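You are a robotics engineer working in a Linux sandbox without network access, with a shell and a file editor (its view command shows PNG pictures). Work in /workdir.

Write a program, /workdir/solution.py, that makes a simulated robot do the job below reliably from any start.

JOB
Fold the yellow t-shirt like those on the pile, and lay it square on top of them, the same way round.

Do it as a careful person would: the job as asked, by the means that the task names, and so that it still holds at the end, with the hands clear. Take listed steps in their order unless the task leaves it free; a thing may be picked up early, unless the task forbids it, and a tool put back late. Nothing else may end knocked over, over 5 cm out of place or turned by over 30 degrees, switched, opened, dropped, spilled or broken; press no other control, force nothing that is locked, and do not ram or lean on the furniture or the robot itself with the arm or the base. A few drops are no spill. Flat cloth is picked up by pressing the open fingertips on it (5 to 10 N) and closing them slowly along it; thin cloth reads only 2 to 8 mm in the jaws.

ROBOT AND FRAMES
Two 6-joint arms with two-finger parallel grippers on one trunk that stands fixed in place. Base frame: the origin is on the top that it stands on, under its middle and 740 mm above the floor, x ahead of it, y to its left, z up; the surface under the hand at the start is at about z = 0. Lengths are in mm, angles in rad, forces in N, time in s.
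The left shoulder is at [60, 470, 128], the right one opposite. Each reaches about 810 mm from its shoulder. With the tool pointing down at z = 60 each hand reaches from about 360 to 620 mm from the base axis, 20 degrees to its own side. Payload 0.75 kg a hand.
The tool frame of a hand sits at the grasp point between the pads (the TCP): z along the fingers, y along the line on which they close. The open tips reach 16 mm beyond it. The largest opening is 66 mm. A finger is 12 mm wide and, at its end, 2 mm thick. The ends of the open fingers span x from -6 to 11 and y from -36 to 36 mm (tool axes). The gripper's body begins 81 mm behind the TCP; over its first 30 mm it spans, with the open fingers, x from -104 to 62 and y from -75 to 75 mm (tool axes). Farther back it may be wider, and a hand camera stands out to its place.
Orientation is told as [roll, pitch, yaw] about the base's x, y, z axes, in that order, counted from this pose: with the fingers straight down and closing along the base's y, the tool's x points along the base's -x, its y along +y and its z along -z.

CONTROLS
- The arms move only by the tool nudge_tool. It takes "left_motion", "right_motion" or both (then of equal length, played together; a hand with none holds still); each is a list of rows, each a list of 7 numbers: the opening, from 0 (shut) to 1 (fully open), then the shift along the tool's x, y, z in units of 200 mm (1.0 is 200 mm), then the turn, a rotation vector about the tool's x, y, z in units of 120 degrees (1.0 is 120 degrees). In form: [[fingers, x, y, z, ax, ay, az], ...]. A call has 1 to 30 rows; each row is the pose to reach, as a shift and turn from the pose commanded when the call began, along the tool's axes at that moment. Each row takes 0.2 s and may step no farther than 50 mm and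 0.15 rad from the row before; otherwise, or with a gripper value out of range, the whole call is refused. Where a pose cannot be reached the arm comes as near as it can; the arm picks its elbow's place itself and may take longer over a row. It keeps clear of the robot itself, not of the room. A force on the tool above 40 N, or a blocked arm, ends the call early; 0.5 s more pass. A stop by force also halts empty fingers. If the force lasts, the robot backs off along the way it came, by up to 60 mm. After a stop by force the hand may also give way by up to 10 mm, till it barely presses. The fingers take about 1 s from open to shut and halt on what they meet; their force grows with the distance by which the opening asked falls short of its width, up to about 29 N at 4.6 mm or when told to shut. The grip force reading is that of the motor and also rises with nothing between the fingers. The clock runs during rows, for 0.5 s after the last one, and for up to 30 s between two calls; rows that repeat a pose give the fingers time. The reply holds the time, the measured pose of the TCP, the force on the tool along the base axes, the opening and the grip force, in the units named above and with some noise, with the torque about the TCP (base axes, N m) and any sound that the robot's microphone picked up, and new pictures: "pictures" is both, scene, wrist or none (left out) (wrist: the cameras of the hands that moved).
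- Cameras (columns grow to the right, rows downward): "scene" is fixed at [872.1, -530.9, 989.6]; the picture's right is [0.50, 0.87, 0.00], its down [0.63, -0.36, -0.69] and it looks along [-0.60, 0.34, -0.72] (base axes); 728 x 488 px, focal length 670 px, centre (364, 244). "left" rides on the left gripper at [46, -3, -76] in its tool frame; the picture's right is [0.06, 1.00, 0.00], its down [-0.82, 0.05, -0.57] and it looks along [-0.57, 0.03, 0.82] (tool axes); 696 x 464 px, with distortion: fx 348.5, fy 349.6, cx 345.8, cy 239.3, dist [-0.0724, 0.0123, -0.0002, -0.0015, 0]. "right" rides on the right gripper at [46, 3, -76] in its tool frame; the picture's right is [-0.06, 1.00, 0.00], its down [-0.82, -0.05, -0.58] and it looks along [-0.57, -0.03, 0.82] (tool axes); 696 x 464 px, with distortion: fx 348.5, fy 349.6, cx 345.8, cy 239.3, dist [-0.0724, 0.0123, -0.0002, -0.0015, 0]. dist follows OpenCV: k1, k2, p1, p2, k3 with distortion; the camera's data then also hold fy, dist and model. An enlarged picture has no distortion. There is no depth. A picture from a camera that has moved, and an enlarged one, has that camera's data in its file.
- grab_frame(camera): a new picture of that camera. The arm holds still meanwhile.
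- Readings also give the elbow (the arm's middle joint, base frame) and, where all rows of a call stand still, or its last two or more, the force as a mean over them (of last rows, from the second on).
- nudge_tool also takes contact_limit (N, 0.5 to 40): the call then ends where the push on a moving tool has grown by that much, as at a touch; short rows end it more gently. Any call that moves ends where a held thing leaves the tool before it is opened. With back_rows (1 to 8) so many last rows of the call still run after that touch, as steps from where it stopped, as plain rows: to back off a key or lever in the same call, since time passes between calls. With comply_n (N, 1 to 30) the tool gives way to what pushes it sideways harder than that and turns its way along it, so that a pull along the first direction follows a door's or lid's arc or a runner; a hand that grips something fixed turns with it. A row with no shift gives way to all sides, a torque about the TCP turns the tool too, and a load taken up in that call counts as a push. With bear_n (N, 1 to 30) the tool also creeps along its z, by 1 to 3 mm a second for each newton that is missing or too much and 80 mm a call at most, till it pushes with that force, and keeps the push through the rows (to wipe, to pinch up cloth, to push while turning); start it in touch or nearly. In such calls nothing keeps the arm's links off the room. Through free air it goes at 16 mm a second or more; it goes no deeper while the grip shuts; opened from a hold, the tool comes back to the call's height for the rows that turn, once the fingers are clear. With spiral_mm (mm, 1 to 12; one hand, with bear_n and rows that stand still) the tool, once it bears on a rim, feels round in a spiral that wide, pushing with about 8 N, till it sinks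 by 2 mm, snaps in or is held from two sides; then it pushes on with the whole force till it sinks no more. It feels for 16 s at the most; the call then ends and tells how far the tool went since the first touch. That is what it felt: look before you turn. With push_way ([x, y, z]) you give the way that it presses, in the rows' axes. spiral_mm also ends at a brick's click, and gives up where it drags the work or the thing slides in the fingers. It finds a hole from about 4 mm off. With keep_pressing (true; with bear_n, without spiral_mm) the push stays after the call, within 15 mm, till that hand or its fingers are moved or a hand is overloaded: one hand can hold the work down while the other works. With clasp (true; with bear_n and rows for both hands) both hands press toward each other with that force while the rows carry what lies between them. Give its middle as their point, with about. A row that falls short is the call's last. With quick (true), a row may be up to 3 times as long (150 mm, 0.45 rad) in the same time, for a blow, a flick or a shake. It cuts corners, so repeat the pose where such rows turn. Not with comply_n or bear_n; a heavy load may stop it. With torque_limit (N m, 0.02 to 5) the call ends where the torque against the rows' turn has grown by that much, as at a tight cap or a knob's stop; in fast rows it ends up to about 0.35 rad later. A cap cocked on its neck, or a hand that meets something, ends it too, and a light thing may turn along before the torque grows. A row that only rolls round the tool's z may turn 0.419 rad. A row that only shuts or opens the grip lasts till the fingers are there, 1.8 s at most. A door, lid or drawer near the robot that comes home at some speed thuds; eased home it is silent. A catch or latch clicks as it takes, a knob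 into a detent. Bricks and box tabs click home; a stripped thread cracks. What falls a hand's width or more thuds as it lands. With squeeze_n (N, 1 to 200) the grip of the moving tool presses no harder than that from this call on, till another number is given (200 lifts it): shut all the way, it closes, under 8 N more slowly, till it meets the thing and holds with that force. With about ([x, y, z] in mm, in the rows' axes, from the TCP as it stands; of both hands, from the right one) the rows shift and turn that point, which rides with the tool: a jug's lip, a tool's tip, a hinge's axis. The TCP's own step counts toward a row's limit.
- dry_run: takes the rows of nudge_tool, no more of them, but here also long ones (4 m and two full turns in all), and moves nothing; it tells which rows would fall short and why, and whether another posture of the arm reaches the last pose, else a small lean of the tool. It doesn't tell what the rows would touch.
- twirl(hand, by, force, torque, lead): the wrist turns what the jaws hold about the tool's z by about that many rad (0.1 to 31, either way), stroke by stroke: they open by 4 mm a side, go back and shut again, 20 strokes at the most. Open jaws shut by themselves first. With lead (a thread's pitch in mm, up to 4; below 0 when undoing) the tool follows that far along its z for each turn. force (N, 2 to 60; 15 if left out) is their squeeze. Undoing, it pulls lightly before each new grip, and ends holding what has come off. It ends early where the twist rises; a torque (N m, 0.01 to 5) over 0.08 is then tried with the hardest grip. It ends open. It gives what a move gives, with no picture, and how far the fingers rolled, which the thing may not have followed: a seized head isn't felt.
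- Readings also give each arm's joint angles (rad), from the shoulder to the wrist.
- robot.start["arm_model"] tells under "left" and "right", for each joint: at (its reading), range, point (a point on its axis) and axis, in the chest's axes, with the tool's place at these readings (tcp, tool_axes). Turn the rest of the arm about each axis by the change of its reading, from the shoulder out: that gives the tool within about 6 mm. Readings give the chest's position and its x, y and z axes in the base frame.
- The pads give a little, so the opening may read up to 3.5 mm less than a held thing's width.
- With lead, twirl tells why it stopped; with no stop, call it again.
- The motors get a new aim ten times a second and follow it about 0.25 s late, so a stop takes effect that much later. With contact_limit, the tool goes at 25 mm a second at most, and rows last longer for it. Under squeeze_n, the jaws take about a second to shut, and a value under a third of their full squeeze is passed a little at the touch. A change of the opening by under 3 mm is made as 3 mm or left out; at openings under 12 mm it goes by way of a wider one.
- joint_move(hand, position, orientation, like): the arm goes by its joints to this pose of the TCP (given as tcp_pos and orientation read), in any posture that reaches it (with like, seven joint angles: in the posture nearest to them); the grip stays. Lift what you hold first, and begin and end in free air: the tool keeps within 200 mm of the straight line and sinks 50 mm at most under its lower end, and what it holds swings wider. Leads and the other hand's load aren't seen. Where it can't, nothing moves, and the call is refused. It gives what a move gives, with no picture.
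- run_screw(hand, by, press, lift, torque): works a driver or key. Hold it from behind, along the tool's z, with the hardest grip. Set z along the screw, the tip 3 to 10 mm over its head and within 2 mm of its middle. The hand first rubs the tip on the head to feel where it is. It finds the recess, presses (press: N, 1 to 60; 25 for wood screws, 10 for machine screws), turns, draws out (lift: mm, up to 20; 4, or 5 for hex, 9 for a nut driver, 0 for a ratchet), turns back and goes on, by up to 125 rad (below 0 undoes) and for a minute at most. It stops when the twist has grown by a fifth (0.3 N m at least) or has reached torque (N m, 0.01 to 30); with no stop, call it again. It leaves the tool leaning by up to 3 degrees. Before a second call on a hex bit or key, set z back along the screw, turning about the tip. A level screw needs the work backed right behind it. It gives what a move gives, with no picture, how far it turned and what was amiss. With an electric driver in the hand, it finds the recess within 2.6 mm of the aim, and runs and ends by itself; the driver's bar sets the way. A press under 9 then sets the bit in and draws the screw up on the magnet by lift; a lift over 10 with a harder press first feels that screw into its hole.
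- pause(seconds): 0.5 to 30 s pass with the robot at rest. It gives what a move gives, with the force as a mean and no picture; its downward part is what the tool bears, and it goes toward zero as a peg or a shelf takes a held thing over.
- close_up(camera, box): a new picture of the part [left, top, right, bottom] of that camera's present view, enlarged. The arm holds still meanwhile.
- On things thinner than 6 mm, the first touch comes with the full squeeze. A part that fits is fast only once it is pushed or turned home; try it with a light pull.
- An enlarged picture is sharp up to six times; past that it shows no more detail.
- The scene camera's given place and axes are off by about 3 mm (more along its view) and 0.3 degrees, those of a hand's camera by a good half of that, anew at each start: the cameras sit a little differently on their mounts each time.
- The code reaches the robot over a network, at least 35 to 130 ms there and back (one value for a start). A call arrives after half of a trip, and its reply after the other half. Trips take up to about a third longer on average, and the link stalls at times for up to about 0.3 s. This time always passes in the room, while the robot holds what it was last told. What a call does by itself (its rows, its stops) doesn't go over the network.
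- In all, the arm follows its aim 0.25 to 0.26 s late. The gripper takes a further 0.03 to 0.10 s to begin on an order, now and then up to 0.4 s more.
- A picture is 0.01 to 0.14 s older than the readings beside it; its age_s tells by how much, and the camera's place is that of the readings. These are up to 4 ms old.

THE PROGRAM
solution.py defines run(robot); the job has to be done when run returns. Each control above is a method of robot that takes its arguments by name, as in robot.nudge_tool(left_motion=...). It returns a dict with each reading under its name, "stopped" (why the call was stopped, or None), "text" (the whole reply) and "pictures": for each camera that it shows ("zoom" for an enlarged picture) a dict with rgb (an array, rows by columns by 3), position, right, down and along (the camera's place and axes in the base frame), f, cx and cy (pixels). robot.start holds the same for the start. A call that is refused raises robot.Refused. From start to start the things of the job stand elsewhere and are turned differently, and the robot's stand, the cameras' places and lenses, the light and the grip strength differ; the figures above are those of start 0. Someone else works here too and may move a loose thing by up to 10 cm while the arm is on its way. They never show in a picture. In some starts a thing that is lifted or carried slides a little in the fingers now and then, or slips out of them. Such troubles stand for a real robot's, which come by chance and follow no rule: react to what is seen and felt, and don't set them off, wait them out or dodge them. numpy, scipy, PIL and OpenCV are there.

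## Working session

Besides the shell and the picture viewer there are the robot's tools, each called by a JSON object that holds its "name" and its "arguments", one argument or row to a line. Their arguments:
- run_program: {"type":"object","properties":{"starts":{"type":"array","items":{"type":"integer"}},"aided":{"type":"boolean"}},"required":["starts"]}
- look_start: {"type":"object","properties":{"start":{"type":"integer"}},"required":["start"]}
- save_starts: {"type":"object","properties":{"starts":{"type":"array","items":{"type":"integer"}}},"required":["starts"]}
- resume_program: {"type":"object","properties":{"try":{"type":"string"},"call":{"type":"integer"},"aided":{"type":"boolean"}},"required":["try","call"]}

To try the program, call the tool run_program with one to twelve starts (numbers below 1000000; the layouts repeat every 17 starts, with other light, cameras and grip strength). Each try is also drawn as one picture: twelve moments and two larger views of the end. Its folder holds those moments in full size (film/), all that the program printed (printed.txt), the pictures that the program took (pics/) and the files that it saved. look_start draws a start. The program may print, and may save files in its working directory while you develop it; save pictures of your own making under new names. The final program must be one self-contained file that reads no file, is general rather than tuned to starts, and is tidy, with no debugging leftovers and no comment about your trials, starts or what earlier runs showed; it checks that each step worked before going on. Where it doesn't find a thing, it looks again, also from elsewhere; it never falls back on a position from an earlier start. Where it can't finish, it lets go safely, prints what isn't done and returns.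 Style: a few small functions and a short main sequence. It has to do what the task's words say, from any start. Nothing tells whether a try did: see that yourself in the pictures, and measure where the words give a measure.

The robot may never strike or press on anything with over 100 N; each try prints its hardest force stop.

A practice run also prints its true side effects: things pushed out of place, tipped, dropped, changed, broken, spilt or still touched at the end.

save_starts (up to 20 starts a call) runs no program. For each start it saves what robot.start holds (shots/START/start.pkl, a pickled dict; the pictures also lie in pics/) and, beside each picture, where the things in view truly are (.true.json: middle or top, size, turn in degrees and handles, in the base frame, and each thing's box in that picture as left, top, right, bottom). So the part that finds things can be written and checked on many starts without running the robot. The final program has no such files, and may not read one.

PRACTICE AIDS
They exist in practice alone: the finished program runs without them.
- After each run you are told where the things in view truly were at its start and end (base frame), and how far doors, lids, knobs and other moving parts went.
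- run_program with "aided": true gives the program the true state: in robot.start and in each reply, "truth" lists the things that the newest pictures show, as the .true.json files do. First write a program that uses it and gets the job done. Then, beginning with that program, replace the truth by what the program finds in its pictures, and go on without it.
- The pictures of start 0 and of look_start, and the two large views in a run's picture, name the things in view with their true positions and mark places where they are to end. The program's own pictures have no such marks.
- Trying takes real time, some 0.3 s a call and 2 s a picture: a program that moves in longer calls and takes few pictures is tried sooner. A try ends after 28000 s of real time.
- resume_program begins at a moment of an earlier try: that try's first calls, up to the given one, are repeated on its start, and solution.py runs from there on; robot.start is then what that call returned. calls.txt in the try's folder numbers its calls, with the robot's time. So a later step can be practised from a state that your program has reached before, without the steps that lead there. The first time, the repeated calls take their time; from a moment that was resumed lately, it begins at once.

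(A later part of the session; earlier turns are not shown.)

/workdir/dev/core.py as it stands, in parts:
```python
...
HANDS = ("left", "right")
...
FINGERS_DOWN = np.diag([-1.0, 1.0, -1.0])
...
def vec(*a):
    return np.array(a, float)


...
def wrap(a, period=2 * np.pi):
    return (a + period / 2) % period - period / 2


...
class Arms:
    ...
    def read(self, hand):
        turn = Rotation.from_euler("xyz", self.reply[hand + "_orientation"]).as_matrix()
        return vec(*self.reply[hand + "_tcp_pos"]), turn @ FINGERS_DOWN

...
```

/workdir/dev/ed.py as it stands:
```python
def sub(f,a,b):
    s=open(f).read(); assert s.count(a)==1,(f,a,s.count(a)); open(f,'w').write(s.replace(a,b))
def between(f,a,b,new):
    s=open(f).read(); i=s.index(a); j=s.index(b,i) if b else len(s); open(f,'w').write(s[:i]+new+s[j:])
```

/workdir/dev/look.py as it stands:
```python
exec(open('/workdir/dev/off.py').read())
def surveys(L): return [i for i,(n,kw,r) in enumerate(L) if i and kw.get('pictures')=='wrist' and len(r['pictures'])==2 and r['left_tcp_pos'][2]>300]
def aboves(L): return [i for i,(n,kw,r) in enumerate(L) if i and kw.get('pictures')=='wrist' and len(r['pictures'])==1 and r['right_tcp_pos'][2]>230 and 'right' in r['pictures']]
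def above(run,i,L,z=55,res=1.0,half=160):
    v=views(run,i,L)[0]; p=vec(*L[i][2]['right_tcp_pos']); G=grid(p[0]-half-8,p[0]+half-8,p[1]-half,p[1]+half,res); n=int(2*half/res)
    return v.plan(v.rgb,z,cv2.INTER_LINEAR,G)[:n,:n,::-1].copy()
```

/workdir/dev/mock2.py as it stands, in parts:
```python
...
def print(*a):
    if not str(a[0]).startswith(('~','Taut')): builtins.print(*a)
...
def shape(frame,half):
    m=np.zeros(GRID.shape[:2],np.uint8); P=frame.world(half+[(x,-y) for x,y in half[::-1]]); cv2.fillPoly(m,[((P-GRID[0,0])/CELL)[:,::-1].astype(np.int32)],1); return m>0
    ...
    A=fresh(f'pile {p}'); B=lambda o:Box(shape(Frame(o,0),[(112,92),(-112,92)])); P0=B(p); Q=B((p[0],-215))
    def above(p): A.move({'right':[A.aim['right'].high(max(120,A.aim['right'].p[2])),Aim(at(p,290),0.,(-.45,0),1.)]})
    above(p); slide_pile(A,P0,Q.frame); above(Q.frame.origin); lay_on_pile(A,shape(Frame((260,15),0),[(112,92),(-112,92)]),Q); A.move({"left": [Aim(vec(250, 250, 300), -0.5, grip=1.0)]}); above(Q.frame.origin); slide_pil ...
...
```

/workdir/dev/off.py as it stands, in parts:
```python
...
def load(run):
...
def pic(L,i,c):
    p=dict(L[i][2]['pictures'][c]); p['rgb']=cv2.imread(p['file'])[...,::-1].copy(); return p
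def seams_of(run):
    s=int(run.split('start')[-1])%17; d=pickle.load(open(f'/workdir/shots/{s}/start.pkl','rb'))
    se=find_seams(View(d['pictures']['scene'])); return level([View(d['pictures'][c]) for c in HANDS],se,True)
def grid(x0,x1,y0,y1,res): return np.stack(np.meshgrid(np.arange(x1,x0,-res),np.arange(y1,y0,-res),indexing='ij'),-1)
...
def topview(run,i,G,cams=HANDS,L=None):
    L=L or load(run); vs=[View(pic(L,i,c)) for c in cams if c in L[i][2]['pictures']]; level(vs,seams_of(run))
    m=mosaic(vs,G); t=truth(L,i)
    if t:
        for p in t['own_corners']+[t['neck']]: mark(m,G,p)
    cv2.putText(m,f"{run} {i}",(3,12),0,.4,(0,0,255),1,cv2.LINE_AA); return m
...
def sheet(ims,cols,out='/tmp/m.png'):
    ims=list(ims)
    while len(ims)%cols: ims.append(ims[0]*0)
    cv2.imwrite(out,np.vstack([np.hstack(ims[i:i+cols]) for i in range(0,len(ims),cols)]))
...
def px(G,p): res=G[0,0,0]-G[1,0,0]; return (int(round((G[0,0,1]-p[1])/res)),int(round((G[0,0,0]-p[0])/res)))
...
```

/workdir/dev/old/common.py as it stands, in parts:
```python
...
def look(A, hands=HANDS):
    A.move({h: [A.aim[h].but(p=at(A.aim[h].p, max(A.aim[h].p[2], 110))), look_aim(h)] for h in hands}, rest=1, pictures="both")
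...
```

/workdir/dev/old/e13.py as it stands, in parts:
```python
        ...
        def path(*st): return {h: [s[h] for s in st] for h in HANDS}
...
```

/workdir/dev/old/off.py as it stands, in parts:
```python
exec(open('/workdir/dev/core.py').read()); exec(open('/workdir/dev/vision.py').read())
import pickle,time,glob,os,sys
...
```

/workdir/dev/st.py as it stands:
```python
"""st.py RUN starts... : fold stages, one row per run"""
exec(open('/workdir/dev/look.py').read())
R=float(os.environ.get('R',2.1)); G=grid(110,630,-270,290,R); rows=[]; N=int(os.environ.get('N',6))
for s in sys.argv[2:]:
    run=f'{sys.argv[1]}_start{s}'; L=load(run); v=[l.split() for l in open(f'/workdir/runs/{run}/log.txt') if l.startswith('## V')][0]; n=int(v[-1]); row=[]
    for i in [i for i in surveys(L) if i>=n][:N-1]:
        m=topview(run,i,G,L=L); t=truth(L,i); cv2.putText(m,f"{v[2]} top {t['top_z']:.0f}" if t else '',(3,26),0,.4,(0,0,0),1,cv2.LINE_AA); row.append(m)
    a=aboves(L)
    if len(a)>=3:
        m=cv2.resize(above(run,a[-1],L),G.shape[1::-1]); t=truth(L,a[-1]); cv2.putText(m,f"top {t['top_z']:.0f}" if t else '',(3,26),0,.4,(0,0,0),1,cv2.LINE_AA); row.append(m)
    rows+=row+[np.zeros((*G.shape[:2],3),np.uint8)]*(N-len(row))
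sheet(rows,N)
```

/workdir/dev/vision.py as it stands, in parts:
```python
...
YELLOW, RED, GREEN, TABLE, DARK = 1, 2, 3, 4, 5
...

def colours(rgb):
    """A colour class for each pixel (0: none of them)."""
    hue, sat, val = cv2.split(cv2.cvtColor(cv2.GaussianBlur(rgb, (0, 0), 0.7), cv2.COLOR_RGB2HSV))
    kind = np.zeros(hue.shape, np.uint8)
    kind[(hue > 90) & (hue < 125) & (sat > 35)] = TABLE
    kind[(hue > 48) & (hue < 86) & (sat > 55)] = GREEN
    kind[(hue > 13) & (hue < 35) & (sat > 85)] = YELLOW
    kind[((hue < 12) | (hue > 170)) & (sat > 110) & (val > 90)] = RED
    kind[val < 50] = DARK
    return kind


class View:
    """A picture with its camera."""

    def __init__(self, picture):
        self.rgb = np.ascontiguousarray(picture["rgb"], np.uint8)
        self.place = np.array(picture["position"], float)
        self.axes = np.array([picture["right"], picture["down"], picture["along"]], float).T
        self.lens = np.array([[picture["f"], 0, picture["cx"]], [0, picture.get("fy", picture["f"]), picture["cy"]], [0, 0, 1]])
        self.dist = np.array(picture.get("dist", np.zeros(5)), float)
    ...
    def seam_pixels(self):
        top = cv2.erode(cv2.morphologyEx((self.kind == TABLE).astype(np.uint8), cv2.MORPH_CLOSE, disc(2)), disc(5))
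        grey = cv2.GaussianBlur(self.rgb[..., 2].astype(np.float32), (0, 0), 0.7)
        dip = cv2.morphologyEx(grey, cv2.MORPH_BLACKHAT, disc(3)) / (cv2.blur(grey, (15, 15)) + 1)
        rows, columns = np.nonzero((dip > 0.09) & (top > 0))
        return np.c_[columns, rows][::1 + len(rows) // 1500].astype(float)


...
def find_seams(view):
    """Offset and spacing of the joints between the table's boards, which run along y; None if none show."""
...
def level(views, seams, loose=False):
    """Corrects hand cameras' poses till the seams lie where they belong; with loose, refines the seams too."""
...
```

View /tmp/m.png

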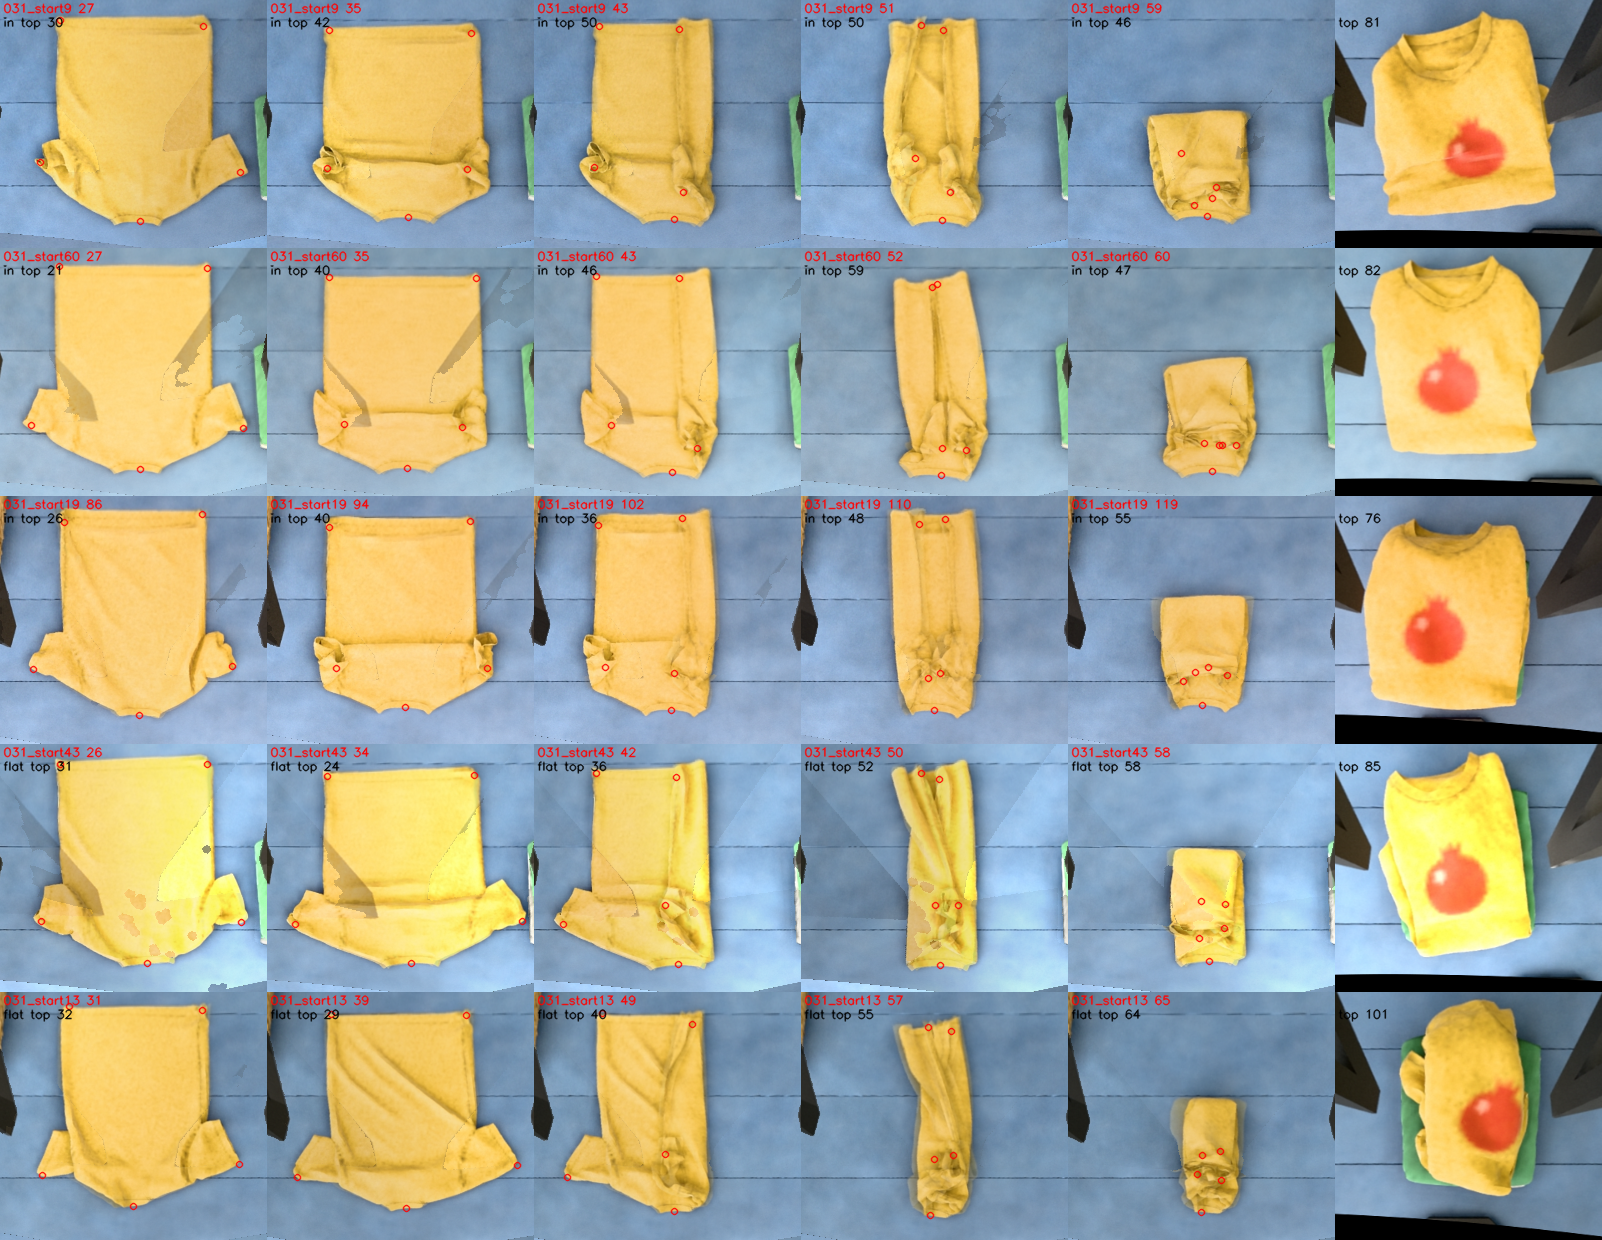

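```bash
cd /workdir/dev; rm -f /tmp/m.png; python3 st.py 031 26 30 2 64; for s in 9 60 19 43 13 26 30 2 64; do echo -n "$s: "; sed -n '/^## V/,$p' ../runs/031_start$s/log.txt | grep "^## ~" | sed "s/## ~//; s/'left': //; s/'right': //; s/\.0//g; s/  */ /g; s/drift /d/; s/left/L/; s/right/R/; s/\. / /g; s/\.\]/]/" | tr '\n' ' '; echo; done | cut -c1-620
```

```text
9: dL [-2 -4] 0.92 dR [2 2] 0.96 sleeve L -304 218 sleeve R -313 238 down {[-1, 1, 1], [1, 1, 1]} dR [0 0] 0.98 dL [6 2] 0.98 side R -36 145 side L -346 161 down {[-1, -0, -3], [-0, -0, 5]} dL [ 0 -6] 0.94 dR [ 0 -2] 0.99 side L -39 140 side R -329 167 down {[1, 1, 1], [-0, -2, 1]} dL [ 4 -6] 0.95 dR [-4 -2] 0.97 hem L 199 57 hem R 197 -71 down {[1, -0, 0], [2, -0, 0]} dL [ 4 -12] 0.96 dR [-2 2] 0.98 down {[3, 1, 1], [-0, 1, 4]} 
60: dL [-6 -4] 0.98 dR [0 0] 0.84 sleeve L -323 240 sleeve R -321 244 down {[0, -0, 0], [1, 1, 2]} dR [-4 0] 0.92 dL [8 0] 0.95 side R -40 146 side L -346 162 down {[-2, -1, -2], [-2, 2, 0]} dL [-2 -6] 0.94 dR [-2 0] 0.95 side L -38 142 side R -352 169 down {[-1, -2, -0], [3, -3, 1]} dL [ 0 -6] 0.95 dR [-6 -2] 0.95 hem L 197 48 hem R 195 -56 down {[-0, 1, 0], [1, 1, 0]} dL [ 2 -10] 0.99 dR [-4 2] 0.96 down {[3, 2, -1], [-1, 0, 3]} 
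19: dL [-2 4] 0.88 dR [ 2 -4] 0.84 sleeve L -311 241 sleeve R -319 216 down {[0, -2, 1], [1, 2, 2]} dR [ 4 -2] 0.93 dL [ 6 -4] 0.97 side R -38 140 side L -341 181 down {[1, -0, -2], [1, 1, 0]} dL [0 0] 0.96 dR [ 0 14] 0.95 side L -33 135 side R -351 174 down {[0, -1, -1], [-1, -2, -2]} dL [-2 4] 0.95 dR [ 4 -2] 0.94 hem L 199 67 hem R 201 -64 down {[1, -1, 1], [1, 1, -0]} dL [-4 2] 0.99 dR [-2 -4] 10 down {[1, 3, -1], [-0, 1, 2]} 
43: dL [-6 -2] 0.97 dR [-2 0] 0.89 sleeve L -325 230 sleeve R -327 232 down {[1, -0, 8], [1, -0, 7]} dR [0 2] 0.97 dL [6 8] 0.89 side R -36 144 side L -317 218 down {[0, -1, -0], [-0, 1, -2]} dL [-2 -4] 0.93 dR [2 4] 0.94 side L -34 140 side R -317 227 down {[-2, 1, -4], [-0, -0, 2]} dL [ -4 -10] 0.94 dR [-6 2] 0.98 hem L 195 53 hem R 199 -46 down {[2, 1, 0], [1, 0, 0]} dL [ 0 -10] 0.97 dR [-4 4] 0.99 down {[2, -1, 7], [-2, 1, 4]} 
13: dL [4 4] 0.97 dR [0 0] 0.87 sleeve L -326 247 sleeve R -351 204 down {[-0, 0, 6], [0, -0, 8]} dR [6 0] 0.93 dL [ 6 -8] 0.97 side R -28 135 side L -331 212 down {[-3, 1, -10], [1, -0, 5]} dL [6 2] 0.96 dR [-4 14] 0.96 side L -30 136 side R -329 221 down {[-5, -6, 2], [3, -1, 4]} dL [-2 -2] 0.92 dR [ 4 -2] 0.98 hem L 186 46 hem R 196 -36 down {[0, -0, 0], [2, 1, 1]} dL [-10 0] 0.98 dR [-6 0] 0.99 down {[1, 4, -7], [0, 0, 5]} 
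26: dR [-4 0] 0.93 dL [ 2 12] 0.94 side R -15 135 side L -320 186 down {[-0, -1, 3], [-1, 1, 3]} dL [-4 -2] 0.96 dR [-4 -4] 0.97 side L -30 133 side R -332 185 down {[-2, -1, 1], [1, -2, 1]} dL [ 4 -6] 0.95 dR [-2 -4] 0.97 hem L 198 50 hem R 198 -46 down {[1, -0, 0], [1, 1, 1]} dL [ 0 -10] 0.97 dR [-4 0] 0.99 down {[3, 2, -1], [0, 0, 4]} 
30: dR [8 0] 0.86 dL [ 6 -6] 0.88 side R -29 143 side L -354 162 down {[-1, 1, 4], [0, 3, 2]} dL [10 2] 0.91 dR [ 4 20] 0.90 side L -24 140 side R -317 189 down {[0, -1, -0], [2, -1, -1]} dL [-2 4] 0.96 dR [6 0] 0.94 hem L 200 65 hem R 201 -57 down {[2, -0, -0], [1, -0, 1]} dL [-6 -2] 0.97 dR [2 0] 0.96 down {[2, 3, -2], [-0, 1, 3]} 
2: dR [8 0] 0.94 dL [ 4 -6] 0.97 side R -12 138 side L -350 156 down {[-3, 5, 3], [3, 2, -0]} dL [6 2] 0.96 dR [ 4 20] 0.93 side L -16 132 side R -350 179 down {[-4, -5, -1], [4, -1, -1]} dL [-8 2] 0.96 dR [ 2 -2] 0.95 hem L 190 57 hem R 193 -41 down {[1, -1, 0], [1, 3, 1]} 
64: dL [0 6] 0.87 dR [-2 -2] 0.90 sleeve L -336 209 sleeve R -337 173 down {[-0, 1, 8], [1, -1, 8]} dR [4 0] 0.97 dL [ 2 -8] 0.96 side R -41 140 side L -358 164 down {[-0, 1, 1], [3, 3, 5]} dL [4 2] 0.92 dR [ 0 18] 0.95 side L -38 133 side R -342 202 down {[-4, -4, -1], [2, -1, 5]} dL [-10 4] 0.96 dR [8 0] 0.96 hem L 183 60 hem R 198 -45 down {[0, -1, 0], [-1, -0, 1]} dL [-10 -2] 0.98 dR [0 0] 0.99 down {[1, 2, -2], [0, 0, 4]} 
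```

View /tmp/m.png

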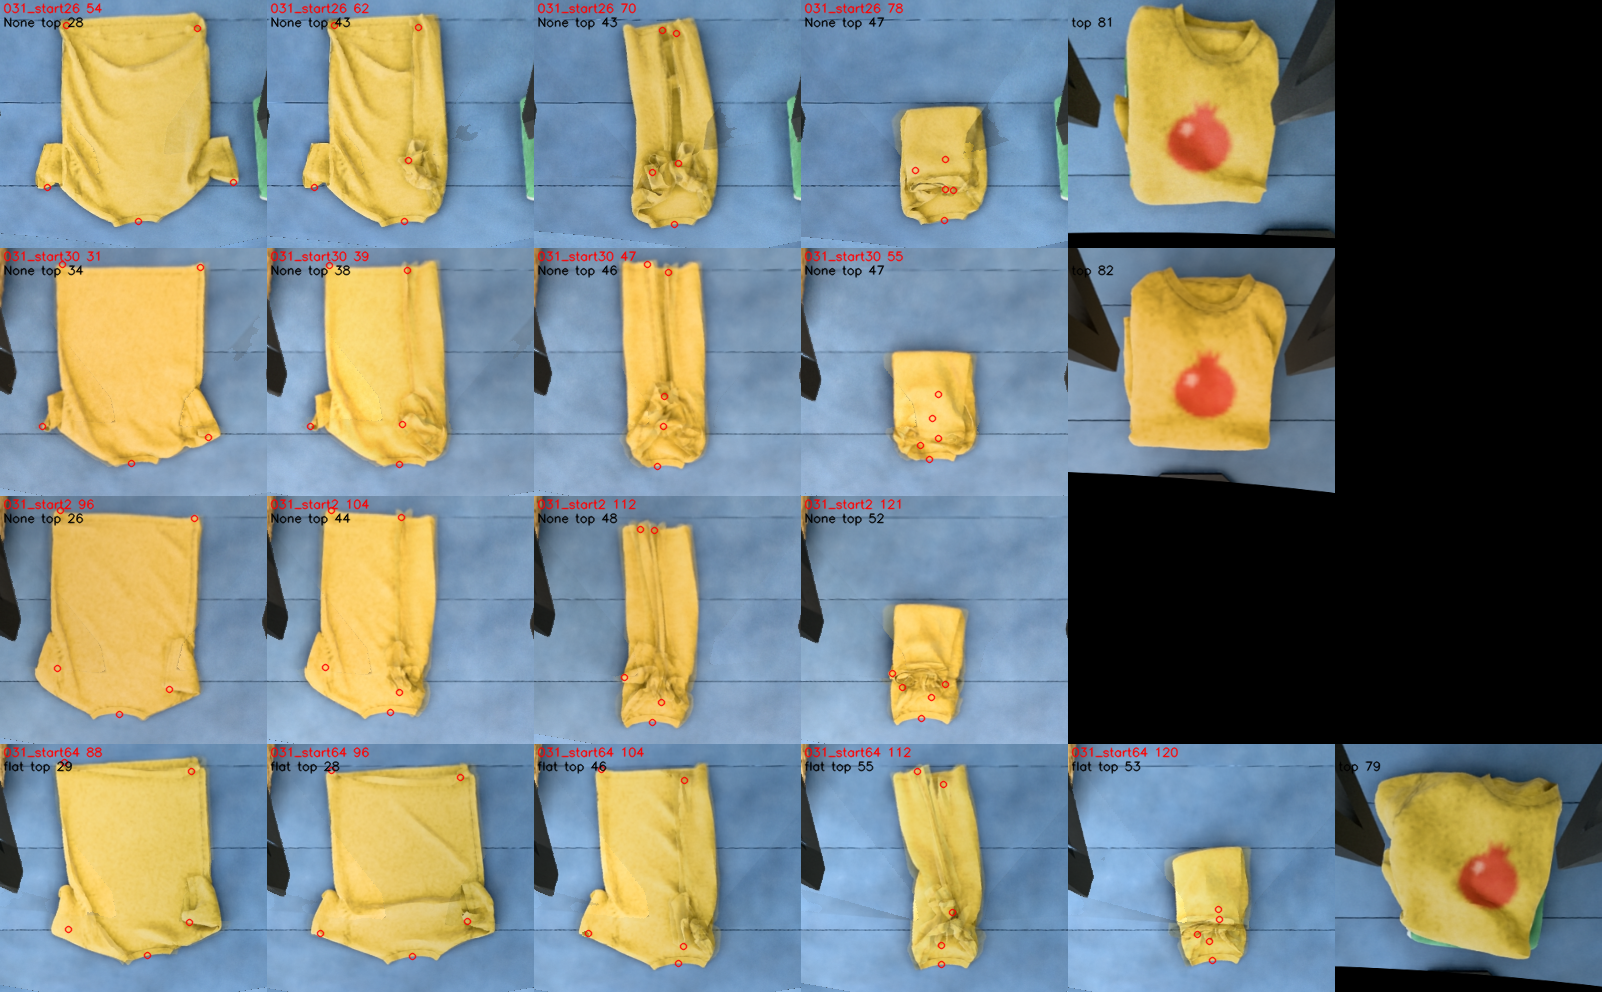

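```bash
cd /workdir/dev
cat > strip.py <<'EOF'
"""strip.py RUN starts... : unfolding surveys with the pinch marks (blue left, green right)"""
exec(open('/workdir/dev/look.py').read())
R=float(os.environ.get('R',2.9)); G=grid(90,660,-310,330,R); rows=[]; N=int(os.environ.get('N',7))
for a in sys.argv[2:]:
    s,_,f=a.partition(':'); run=f'{sys.argv[1]}_start{s}'; L=load(run); row=[]; S=surveys(L)
    v=[int(l.split()[-1]) for l in open(f'/workdir/runs/{run}/log.txt') if l.startswith('## V')]
    for i,j in [(i,j) for i,j in zip(S,S[1:]+[len(L)]) if not v or i<=v[0]][int(f or 0):][:N]:
        m=topview(run,i,G,L=L)
        for n,kw,r in L[i:j]:
            for h,c in zip(HANDS,((255,0,0),(0,140,0))):
                M=kw.get(h+'_motion')
                if M and len(M)==2 and M[0][0]==0 and np.abs(M).max()<1e-6 and r[h+'_tcp_pos'][2]<60:
                    ax=Rotation.from_euler('xyz',r[h+'_orientation']).as_matrix()@FINGERS_DOWN; p=vec(*r[h+'_tcp_pos'])+16*ax[:,2]
                    cv2.line(m,px(G,p-16*ax[:,1]),px(G,p+16*ax[:,1]),c,2,cv2.LINE_AA)
        row.append(m)
    rows+=row+[np.zeros((*G.shape[:2],3),np.uint8)]*(N-len(row))
sheet(rows,N)
EOF
rm -f /tmp/m.png; python3 strip.py 031 2 19 64 36 47 53; grep -B3 -A1 "fell short" ../runs/031_start2/log.txt ../runs/031_start19/log.txt | grep -v "  Y " | cut -d- -f2- | cut -c1-420; tail -8 ../runs/031_start2/log.txt | grep -v "  Y "| cut -c1-400
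```

```text
44 nudge t=113.9 w=764 | l16 [561, 183, 117] F[14, -8, 2] g2.3/33 | r16 [274, 167, 121] F[2, 5, -2] g2.8/4 !! right hand out of reach, approached as far as the arm can: row 5 (row 5: the arm is stretched; short by 9.0 mm and 0.07 rad)
../runs/031_start2/log.txt:## Trying again: a hand fell short
45 nudge t=118.7 w=792 | l21 [477, 193, 80] F[-6, 4, 0] g2.3/33 | r21 [475, -91, 77] F[-8, -6, -1] g2.8/5
-
55 nudge t=150.1 w=948 | l16 [272, 60, 285] F[1, -2, -3] g6.2/4 | r16 [438, -92, 270] F[3, 2, -2] g3.8/3 !! right hand out of reach, approached as far as the arm can: row 8 (row 8: the arm is stretched; short by 33.0 mm and 0.14 rad)
../runs/031_start19/log.txt:## Trying again: a hand fell short
56 nudge t=154.1 w=978 | l17 [474, 160, 76] F[-7, 5, 0] g5.9/4 | r17 [478, -68, 76] F[-7, -7, -1] g2.2/26
## home [ 316. -484.] [210. 177.] 0.0 0.99 9
123 nudge t=333.6 w=1774 | r16 [315, -610, 34] F[0, -1, 2] g65.8/0
124 nudge t=334.4 w=1774 | r1 [317, -611, 24] F[0, -2, 2] g65.8/0
125 nudge t=338.0 w=1778 | r16 [320, -361, 30] F[-2, 0, -1] g65.8/0 !! stops so far: 1, the hardest at 40 N / stopped in row 16 (right hand): the force on the tool passed its limit at 40 N (the readings are from after the stop); the commanded pose is now the measured one
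## END stopped in row 16 (right hand): the force on the tool passed its limit at 40 N (the readings are from after the stop); the commanded pose is now the measured one
```

View /tmp/m.png

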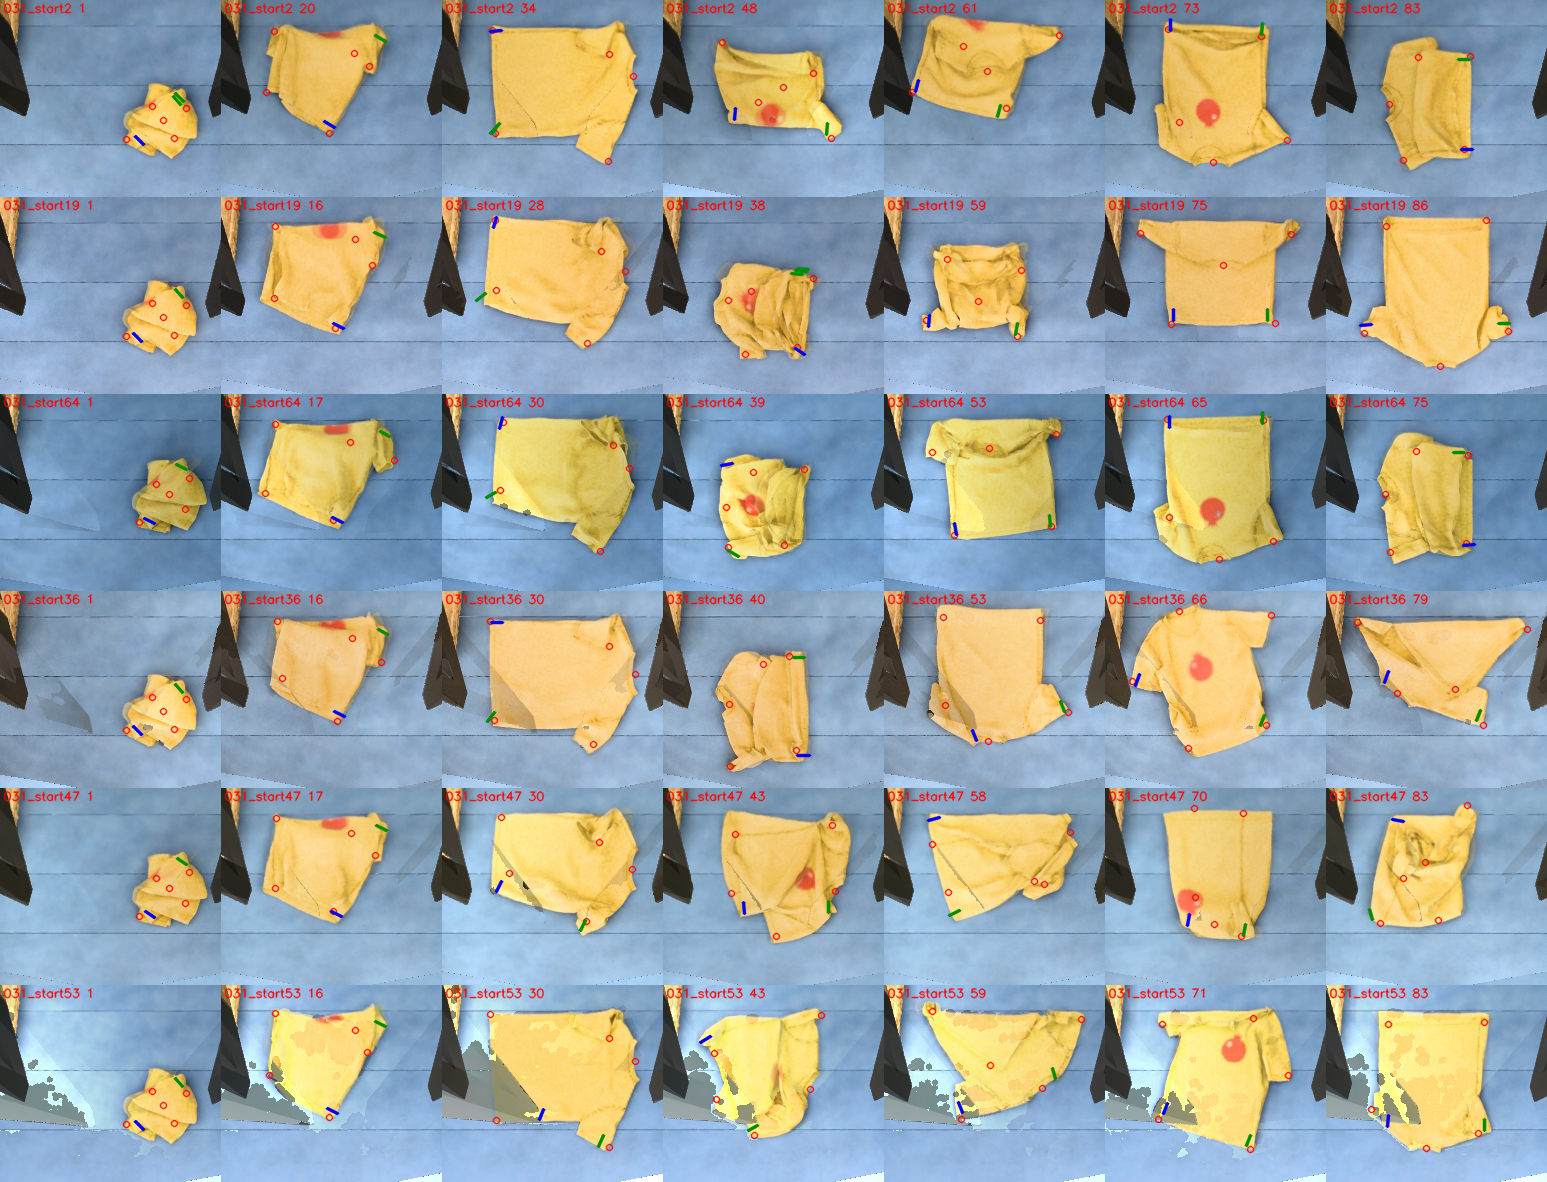

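```bash
cd /workdir/dev; cat rows.py; cat > /tmp/a.py <<'EOF'
exec(open('/workdir/dev/look.py').read())
ims=[]
pal=np.array([(0,0,0),(0,255,255),(0,0,255),(0,200,0),(200,120,60),(90,90,90)],np.uint8)
for run,i in (('031_start53',30),('031_start43',26)):
    L=load(run)
    for c in HANDS:
        v=View(pic(L,i,c)); ims+=[cv2.resize(v.rgb[...,::-1],(420,280)),cv2.resize(pal[v.kind],(420,280))]
        h=cv2.cvtColor(v.rgb,cv2.COLOR_RGB2HSV); m=(v.kind==0)&(h[...,2]>200); print(run,c,m.mean().round(2),np.percentile(v.rgb[m],(10,50,90),axis=0).tolist(), np.percentile(v.rgb[v.kind==YELLOW],(10,50,90),axis=0).tolist())
sheet(ims,4)
EOF
rm -f /tmp/m.png; python3 /tmp/a.py
```

```text
exec(open('/workdir/dev/look.py').read())
L=load(os.path.basename(glob.glob(f'/workdir/runs/{sys.argv[1]}*')[0])); h=sys.argv[2]
for i in range(int(sys.argv[3]),int(sys.argv[4])+1):
    kw=L[i][1]; m=kw.get(h+'_motion')
    if not m: continue
    r0,r=L[i-1][2],L[i][2]; ax=Rotation.from_euler('xyz',r0[h+'_orientation']).as_matrix()@FINGERS_DOWN
    print(i,len(m),'asked',ax@vec(*m[-1][1:4])*200,'went',vec(*r[h+'_tcp_pos'])-r0[h+'_tcp_pos'],'at',r[h+'_tcp_pos'],'F',r[h+'_wrist_force'],'g',r[h+'_finger_gap'],kw.get('bear_n',''),'dt %.1f'%(r['time_s']-r0['time_s']))
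031_start53 left 0.59 [[236.0, 254.0, 186.0], [254.0, 255.0, 255.0], [255.0, 255.0, 255.0]] [[111.0, 84.0, 54.0], [254.0, 254.0, 150.0], [255.0, 255.0, 167.0]]
031_start53 right 0.06 [[203.0, 196.0, 177.0], [220.0, 211.0, 190.0], [255.0, 255.0, 250.0]] [[241.0, 200.0, 95.0], [255.0, 216.0, 117.0], [255.0, 220.0, 128.0]]
031_start43 left 0.11 [[206.0, 191.0, 163.0], [222.0, 207.0, 177.0], [239.0, 224.0, 196.0]] [[163.0, 121.0, 55.0], [245.0, 198.0, 101.0], [250.0, 205.0, 118.0]]
031_start43 right 0.16 [[226.0, 241.0, 193.0], [255.0, 255.0, 242.0], [255.0, 255.0, 255.0]] [[72.0, 58.0, 41.0], [255.0, 254.0, 137.0], [255.0, 255.0, 161.0]]
```

View /tmp/m.png

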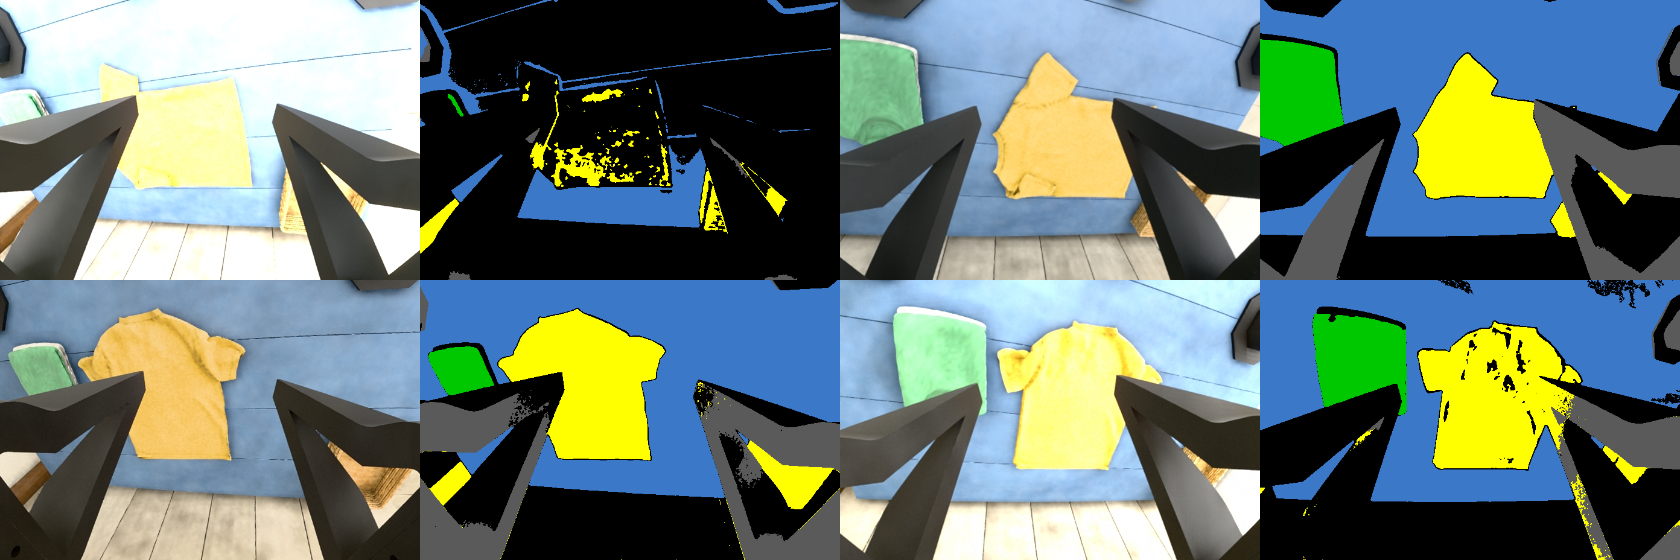

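{"name": "save_starts", "arguments": {
  "starts": [100,101,102,103,104,105,106,107,108,109,110,111,112,113,114,115,116,117,118,119]
}}

```text
shots/100: start.pkl, pics/000_scene.true.json, pics/000_right.true.json, pics/000_left.true.json
shots/101: start.pkl, pics/000_scene.true.json, pics/000_right.true.json, pics/000_left.true.json
shots/102: start.pkl, pics/000_scene.true.json, pics/000_right.true.json, pics/000_left.true.json
shots/103: start.pkl, pics/000_scene.true.json, pics/000_right.true.json, pics/000_left.true.json
shots/104: start.pkl, pics/000_scene.true.json, pics/000_right.true.json, pics/000_left.true.json
shots/105: start.pkl, pics/000_scene.true.json, pics/000_right.true.json, pics/000_left.true.json
shots/106: start.pkl, pics/000_scene.true.json, pics/000_right.true.json, pics/000_left.true.json
shots/107: start.pkl, pics/000_scene.true.json, pics/000_right.true.json, pics/000_left.true.json
shots/108: start.pkl, pics/000_scene.true.json, pics/000_right.true.json, pics/000_left.true.json
shots/109: start.pkl, pics/000_scene.true.json, pics/000_right.true.json, pics/000_left.true.json
shots/110: start.pkl, pics/000_scene.true.json, pics/000_right.true.json, pics/000_left.true.json
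shots/111: start.pkl, pics/000_scene.true.json, pics/000_right.true.json, pics/000_left.true.json
shots/112: start.pkl, pics/000_scene.true.json, pics/000_right.true.json, pics/000_left.true.json
shots/113: start.pkl, pics/000_scene.true.json, pics/000_right.true.json, pics/000_left.true.json
shots/114: start.pkl, pics/000_scene.true.json, pics/000_right.true.json, pics/000_left.true.json
shots/115: start.pkl, pics/000_scene.true.json, pics/000_right.true.json, pics/000_left.true.json
shots/116: start.pkl, pics/000_scene.true.json, pics/000_right.true.json, pics/000_left.true.json
shots/117: start.pkl, pics/000_scene.true.json, pics/000_right.true.json, pics/000_left.true.json
shots/118: start.pkl, pics/000_scene.true.json, pics/000_right.true.json, pics/000_left.true.json
shots/119: start.pkl, pics/000_scene.true.json, pics/000_right.true.json, pics/000_left.true.json
```

{"name": "save_starts", "arguments": {
  "starts": [120,121,122,123,124,125,126,127,128,129,130,131,132,133,134,135,136,137,53,43]
}}

```text
shots/120: start.pkl, pics/000_scene.true.json, pics/000_right.true.json, pics/000_left.true.json
shots/121: start.pkl, pics/000_scene.true.json, pics/000_right.true.json, pics/000_left.true.json
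shots/122: start.pkl, pics/000_scene.true.json, pics/000_right.true.json, pics/000_left.true.json
shots/123: start.pkl, pics/000_scene.true.json, pics/000_right.true.json, pics/000_left.true.json
shots/124: start.pkl, pics/000_scene.true.json, pics/000_right.true.json, pics/000_left.true.json
shots/125: start.pkl, pics/000_scene.true.json, pics/000_right.true.json, pics/000_left.true.json
shots/126: start.pkl, pics/000_scene.true.json, pics/000_right.true.json, pics/000_left.true.json
shots/127: start.pkl, pics/000_scene.true.json, pics/000_right.true.json, pics/000_left.true.json
shots/128: start.pkl, pics/000_scene.true.json, pics/000_right.true.json, pics/000_left.true.json
shots/129: start.pkl, pics/000_scene.true.json, pics/000_right.true.json, pics/000_left.true.json
shots/130: start.pkl, pics/000_scene.true.json, pics/000_right.true.json, pics/000_left.true.json
shots/131: start.pkl, pics/000_scene.true.json, pics/000_right.true.json, pics/000_left.true.json
shots/132: start.pkl, pics/000_scene.true.json, pics/000_right.true.json, pics/000_left.true.json
shots/133: start.pkl, pics/000_scene.true.json, pics/000_right.true.json, pics/000_left.true.json
shots/134: start.pkl, pics/000_scene.true.json, pics/000_right.true.json, pics/000_left.true.json
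shots/135: start.pkl, pics/000_scene.true.json, pics/000_right.true.json, pics/000_left.true.json
shots/136: start.pkl, pics/000_scene.true.json, pics/000_right.true.json, pics/000_left.true.json
shots/137: start.pkl, pics/000_scene.true.json, pics/000_right.true.json, pics/000_left.true.json
shots/53: start.pkl, pics/000_scene.true.json, pics/000_right.true.json, pics/000_left.true.json
shots/43: start.pkl, pics/000_scene.true.json, pics/000_right.true.json, pics/000_left.true.json
```

```bash
cd /workdir/dev; cat > /tmp/a.py <<'EOF'
exec(open('/workdir/dev/look.py').read())
P=[]
for d in glob.glob('/workdir/shots/*'):
    s=pickle.load(open(d+'/start.pkl','rb'))
    for c,p in s['pictures'].items():
        rgb=p['rgb']; P.append((np.median(rgb[:rgb.shape[0]//2].reshape(-1,3) if c!='scene' else rgb[300:,200:500].reshape(-1,3),axis=0),os.path.basename(d),c,rgb))
print(len(P)); ims=[]
H=[p for p in P if p[2]!='scene']; S=[p for p in P if p[2]=='scene']
for G in (H,S):
    print(np.percentile([p[0] for p in G],(0,5,25,50,75,95,100),axis=0).astype(int).tolist())
pick=sorted(H,key=lambda p:p[0].sum()); cast=sorted(H,key=lambda p:p[0][2]/p[0][0]*(1 if p[0][2]<250 else 1.3)); sc=sorted(S,key=lambda p:p[0].sum())
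for p in pick[:3]+pick[-5:]+cast[:2]+cast[-2:]+sc[:1]+sc[-3:]:
    m=cv2.resize(p[3][...,::-1],(348,232)); cv2.putText(m,f"{p[1]} {p[2]} {p[0].astype(int)}",(3,12),0,.4,(0,0,255),1,cv2.LINE_AA); ims.append(m)
sheet(ims,4)
EOF
rm -f /tmp/m.png; python3 /tmp/a.py
```

```text
171
[[78, 104, 96], [95, 125, 117], [109, 143, 139], [121, 155, 163], [132, 167, 179], [159, 198, 220], [235, 255, 254]]
[[73, 100, 79], [86, 104, 100], [99, 124, 133], [108, 134, 145], [121, 142, 156], [149, 181, 186], [172, 204, 225]]
```

View /tmp/m.png

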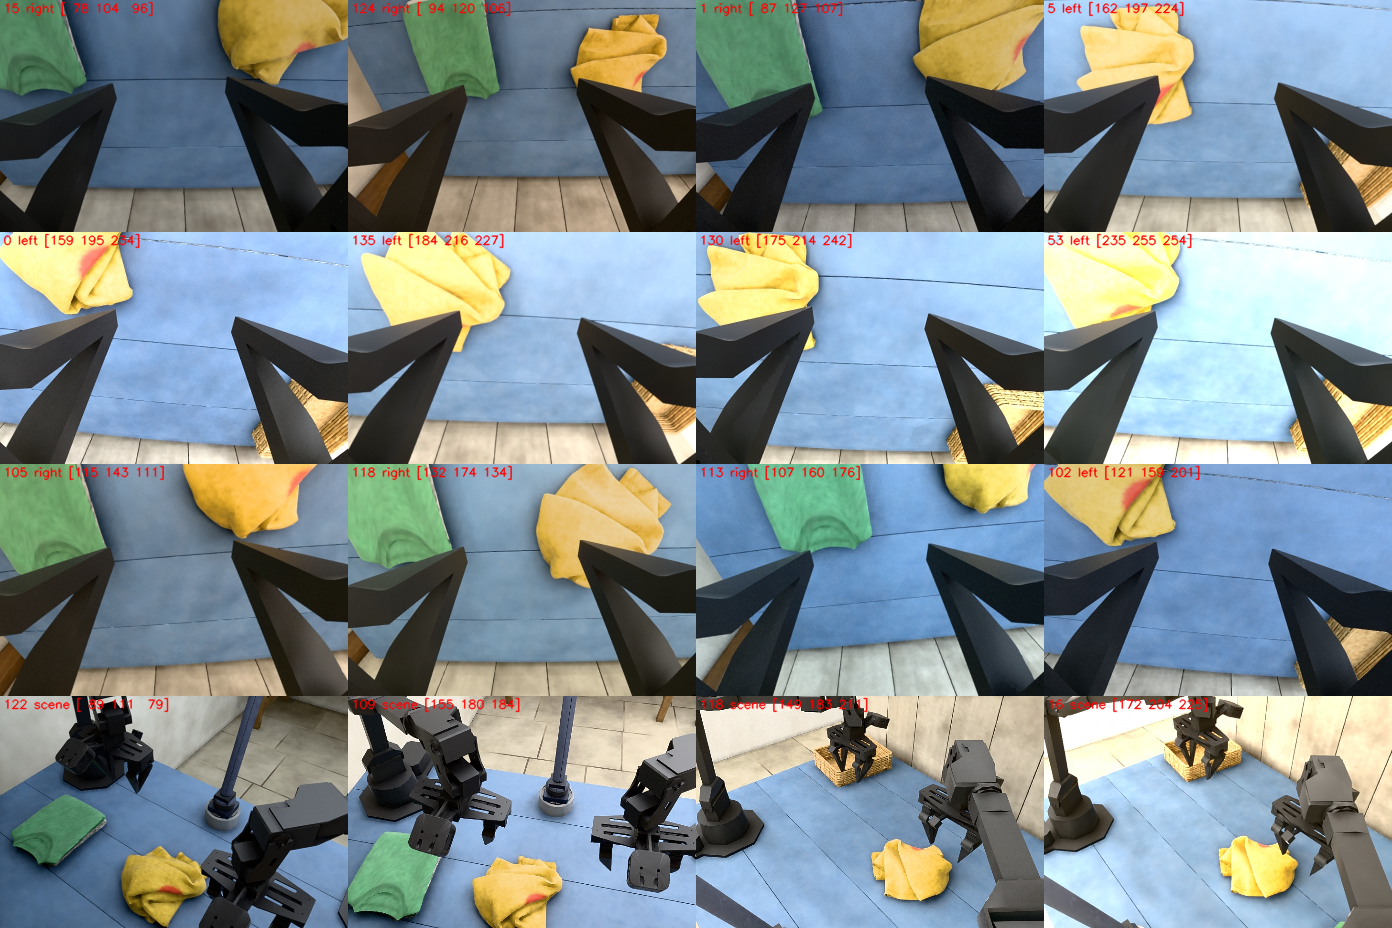

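```bash
cd /workdir/dev; cat > /tmp/e.py <<'EOF'
from ed import *
between('vision.py', 'def colours', 'class View', '''def colours(rgb):
    """A colour class for each pixel (0: none of them)."""
    red, green, blue = cv2.split(cv2.GaussianBlur(rgb, (0, 0), 0.7).astype(np.float32))
    most, least = np.max([red, green, blue], axis=0), np.min([red, green, blue], axis=0)
    warm = (red - blue > np.maximum(0.2 * most, 48)) & (red > 0.9 * green)
    kind = np.zeros(red.shape, np.uint8)
    kind[(blue - red > np.maximum(0.1 * most, 20)) | (least > 222)] = TABLE
    kind[(green - red > 0.12 * most) & (green - blue > 0.08 * most)] = GREEN
    kind[warm] = YELLOW
    kind[warm & (red - green > 2 * (green - blue))] = RED
    kind[most < max(50, 0.3 * np.percentile(most, 75))] = DARK
    return kind


''')
sub('vision.py', 'self.rgb[..., 2].astype(np.float32)', 'self.rgb.mean(axis=2, dtype=np.float32)')
EOF
PYTHONPATH=. python3 /tmp/e.py
cat > /tmp/a.py <<'EOF'
exec(open('/workdir/dev/look.py').read())
pal=np.array([(0,0,0),(0,255,255),(0,0,255),(0,200,0),(200,120,60),(90,90,90)],np.uint8); ims=[]; out=[]
for d in sorted(glob.glob('/workdir/shots/*'),key=lambda d:int(os.path.basename(d))):
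    s=pickle.load(open(d+'/start.pkl','rb')); n=int(os.path.basename(d)); se=find_seams(View(s['pictures']['scene'])); V=[View(s['pictures'][c]) for c in HANDS]; f=level(V,se,True)
    x=wrap(f[0]+round((415-f[0])/f[1])*f[1]-415,175); out.append(f"{n}:{x:.0f}/{f[1]:.1f}")
    for c,k in (('right',(15,105,113,1)),('left',(53,135))):
        if n in k: ims.append(cv2.resize(pal[View(s['pictures'][c]).kind],(348,232)))
print(*out)
for run,i in (('031_start53',30),('031_start43',26),('031_start53',71)):
    L=load(run)
    for c in HANDS: ims.append(cv2.resize(pal[View(pic(L,i,c)).kind],(348,232)))
sheet(ims,4)
EOF
rm -f /tmp/m.png; python3 /tmp/a.py
```

```text
0:2/174.3 1:51/174.5 2:1/173.7 3:2/175.0 4:4/174.5 5:-1/174.1 6:0/171.1 7:3/175.2 8:57/174.8 9:2/175.7 10:1/173.3 11:49/173.5 12:55/175.8 13:-0/173.4 14:8/175.7 15:4/175.3 16:4/176.6 43:3/174.7 53:1/174.0 100:4/177.8 101:2/175.7 102:1/174.0 103:50/174.4 104:-0/173.3 105:-2/174.1 106:6/175.4 107:8/176.1 108:6/175.8 109:2/174.7 110:52/174.1 111:2/175.4 112:6/176.0 113:53/175.2 114:52/174.8 115:1/173.0 116:2/174.7 117:0/172.8 118:1/176.0 119:0/172.6 120:52/175.5 121:-0/173.2 122:5/174.7 123:6/174.7 124:4/174.7 125:5/175.1 126:2/177.0 127:52/173.6 128:1/175.1 129:3/173.6 130:51/174.9 131:47/172.9 132:3/173.9 133:5/174.6 134:3/173.4 135:3/175.8 136:-1/175.1 137:52/175.2
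```

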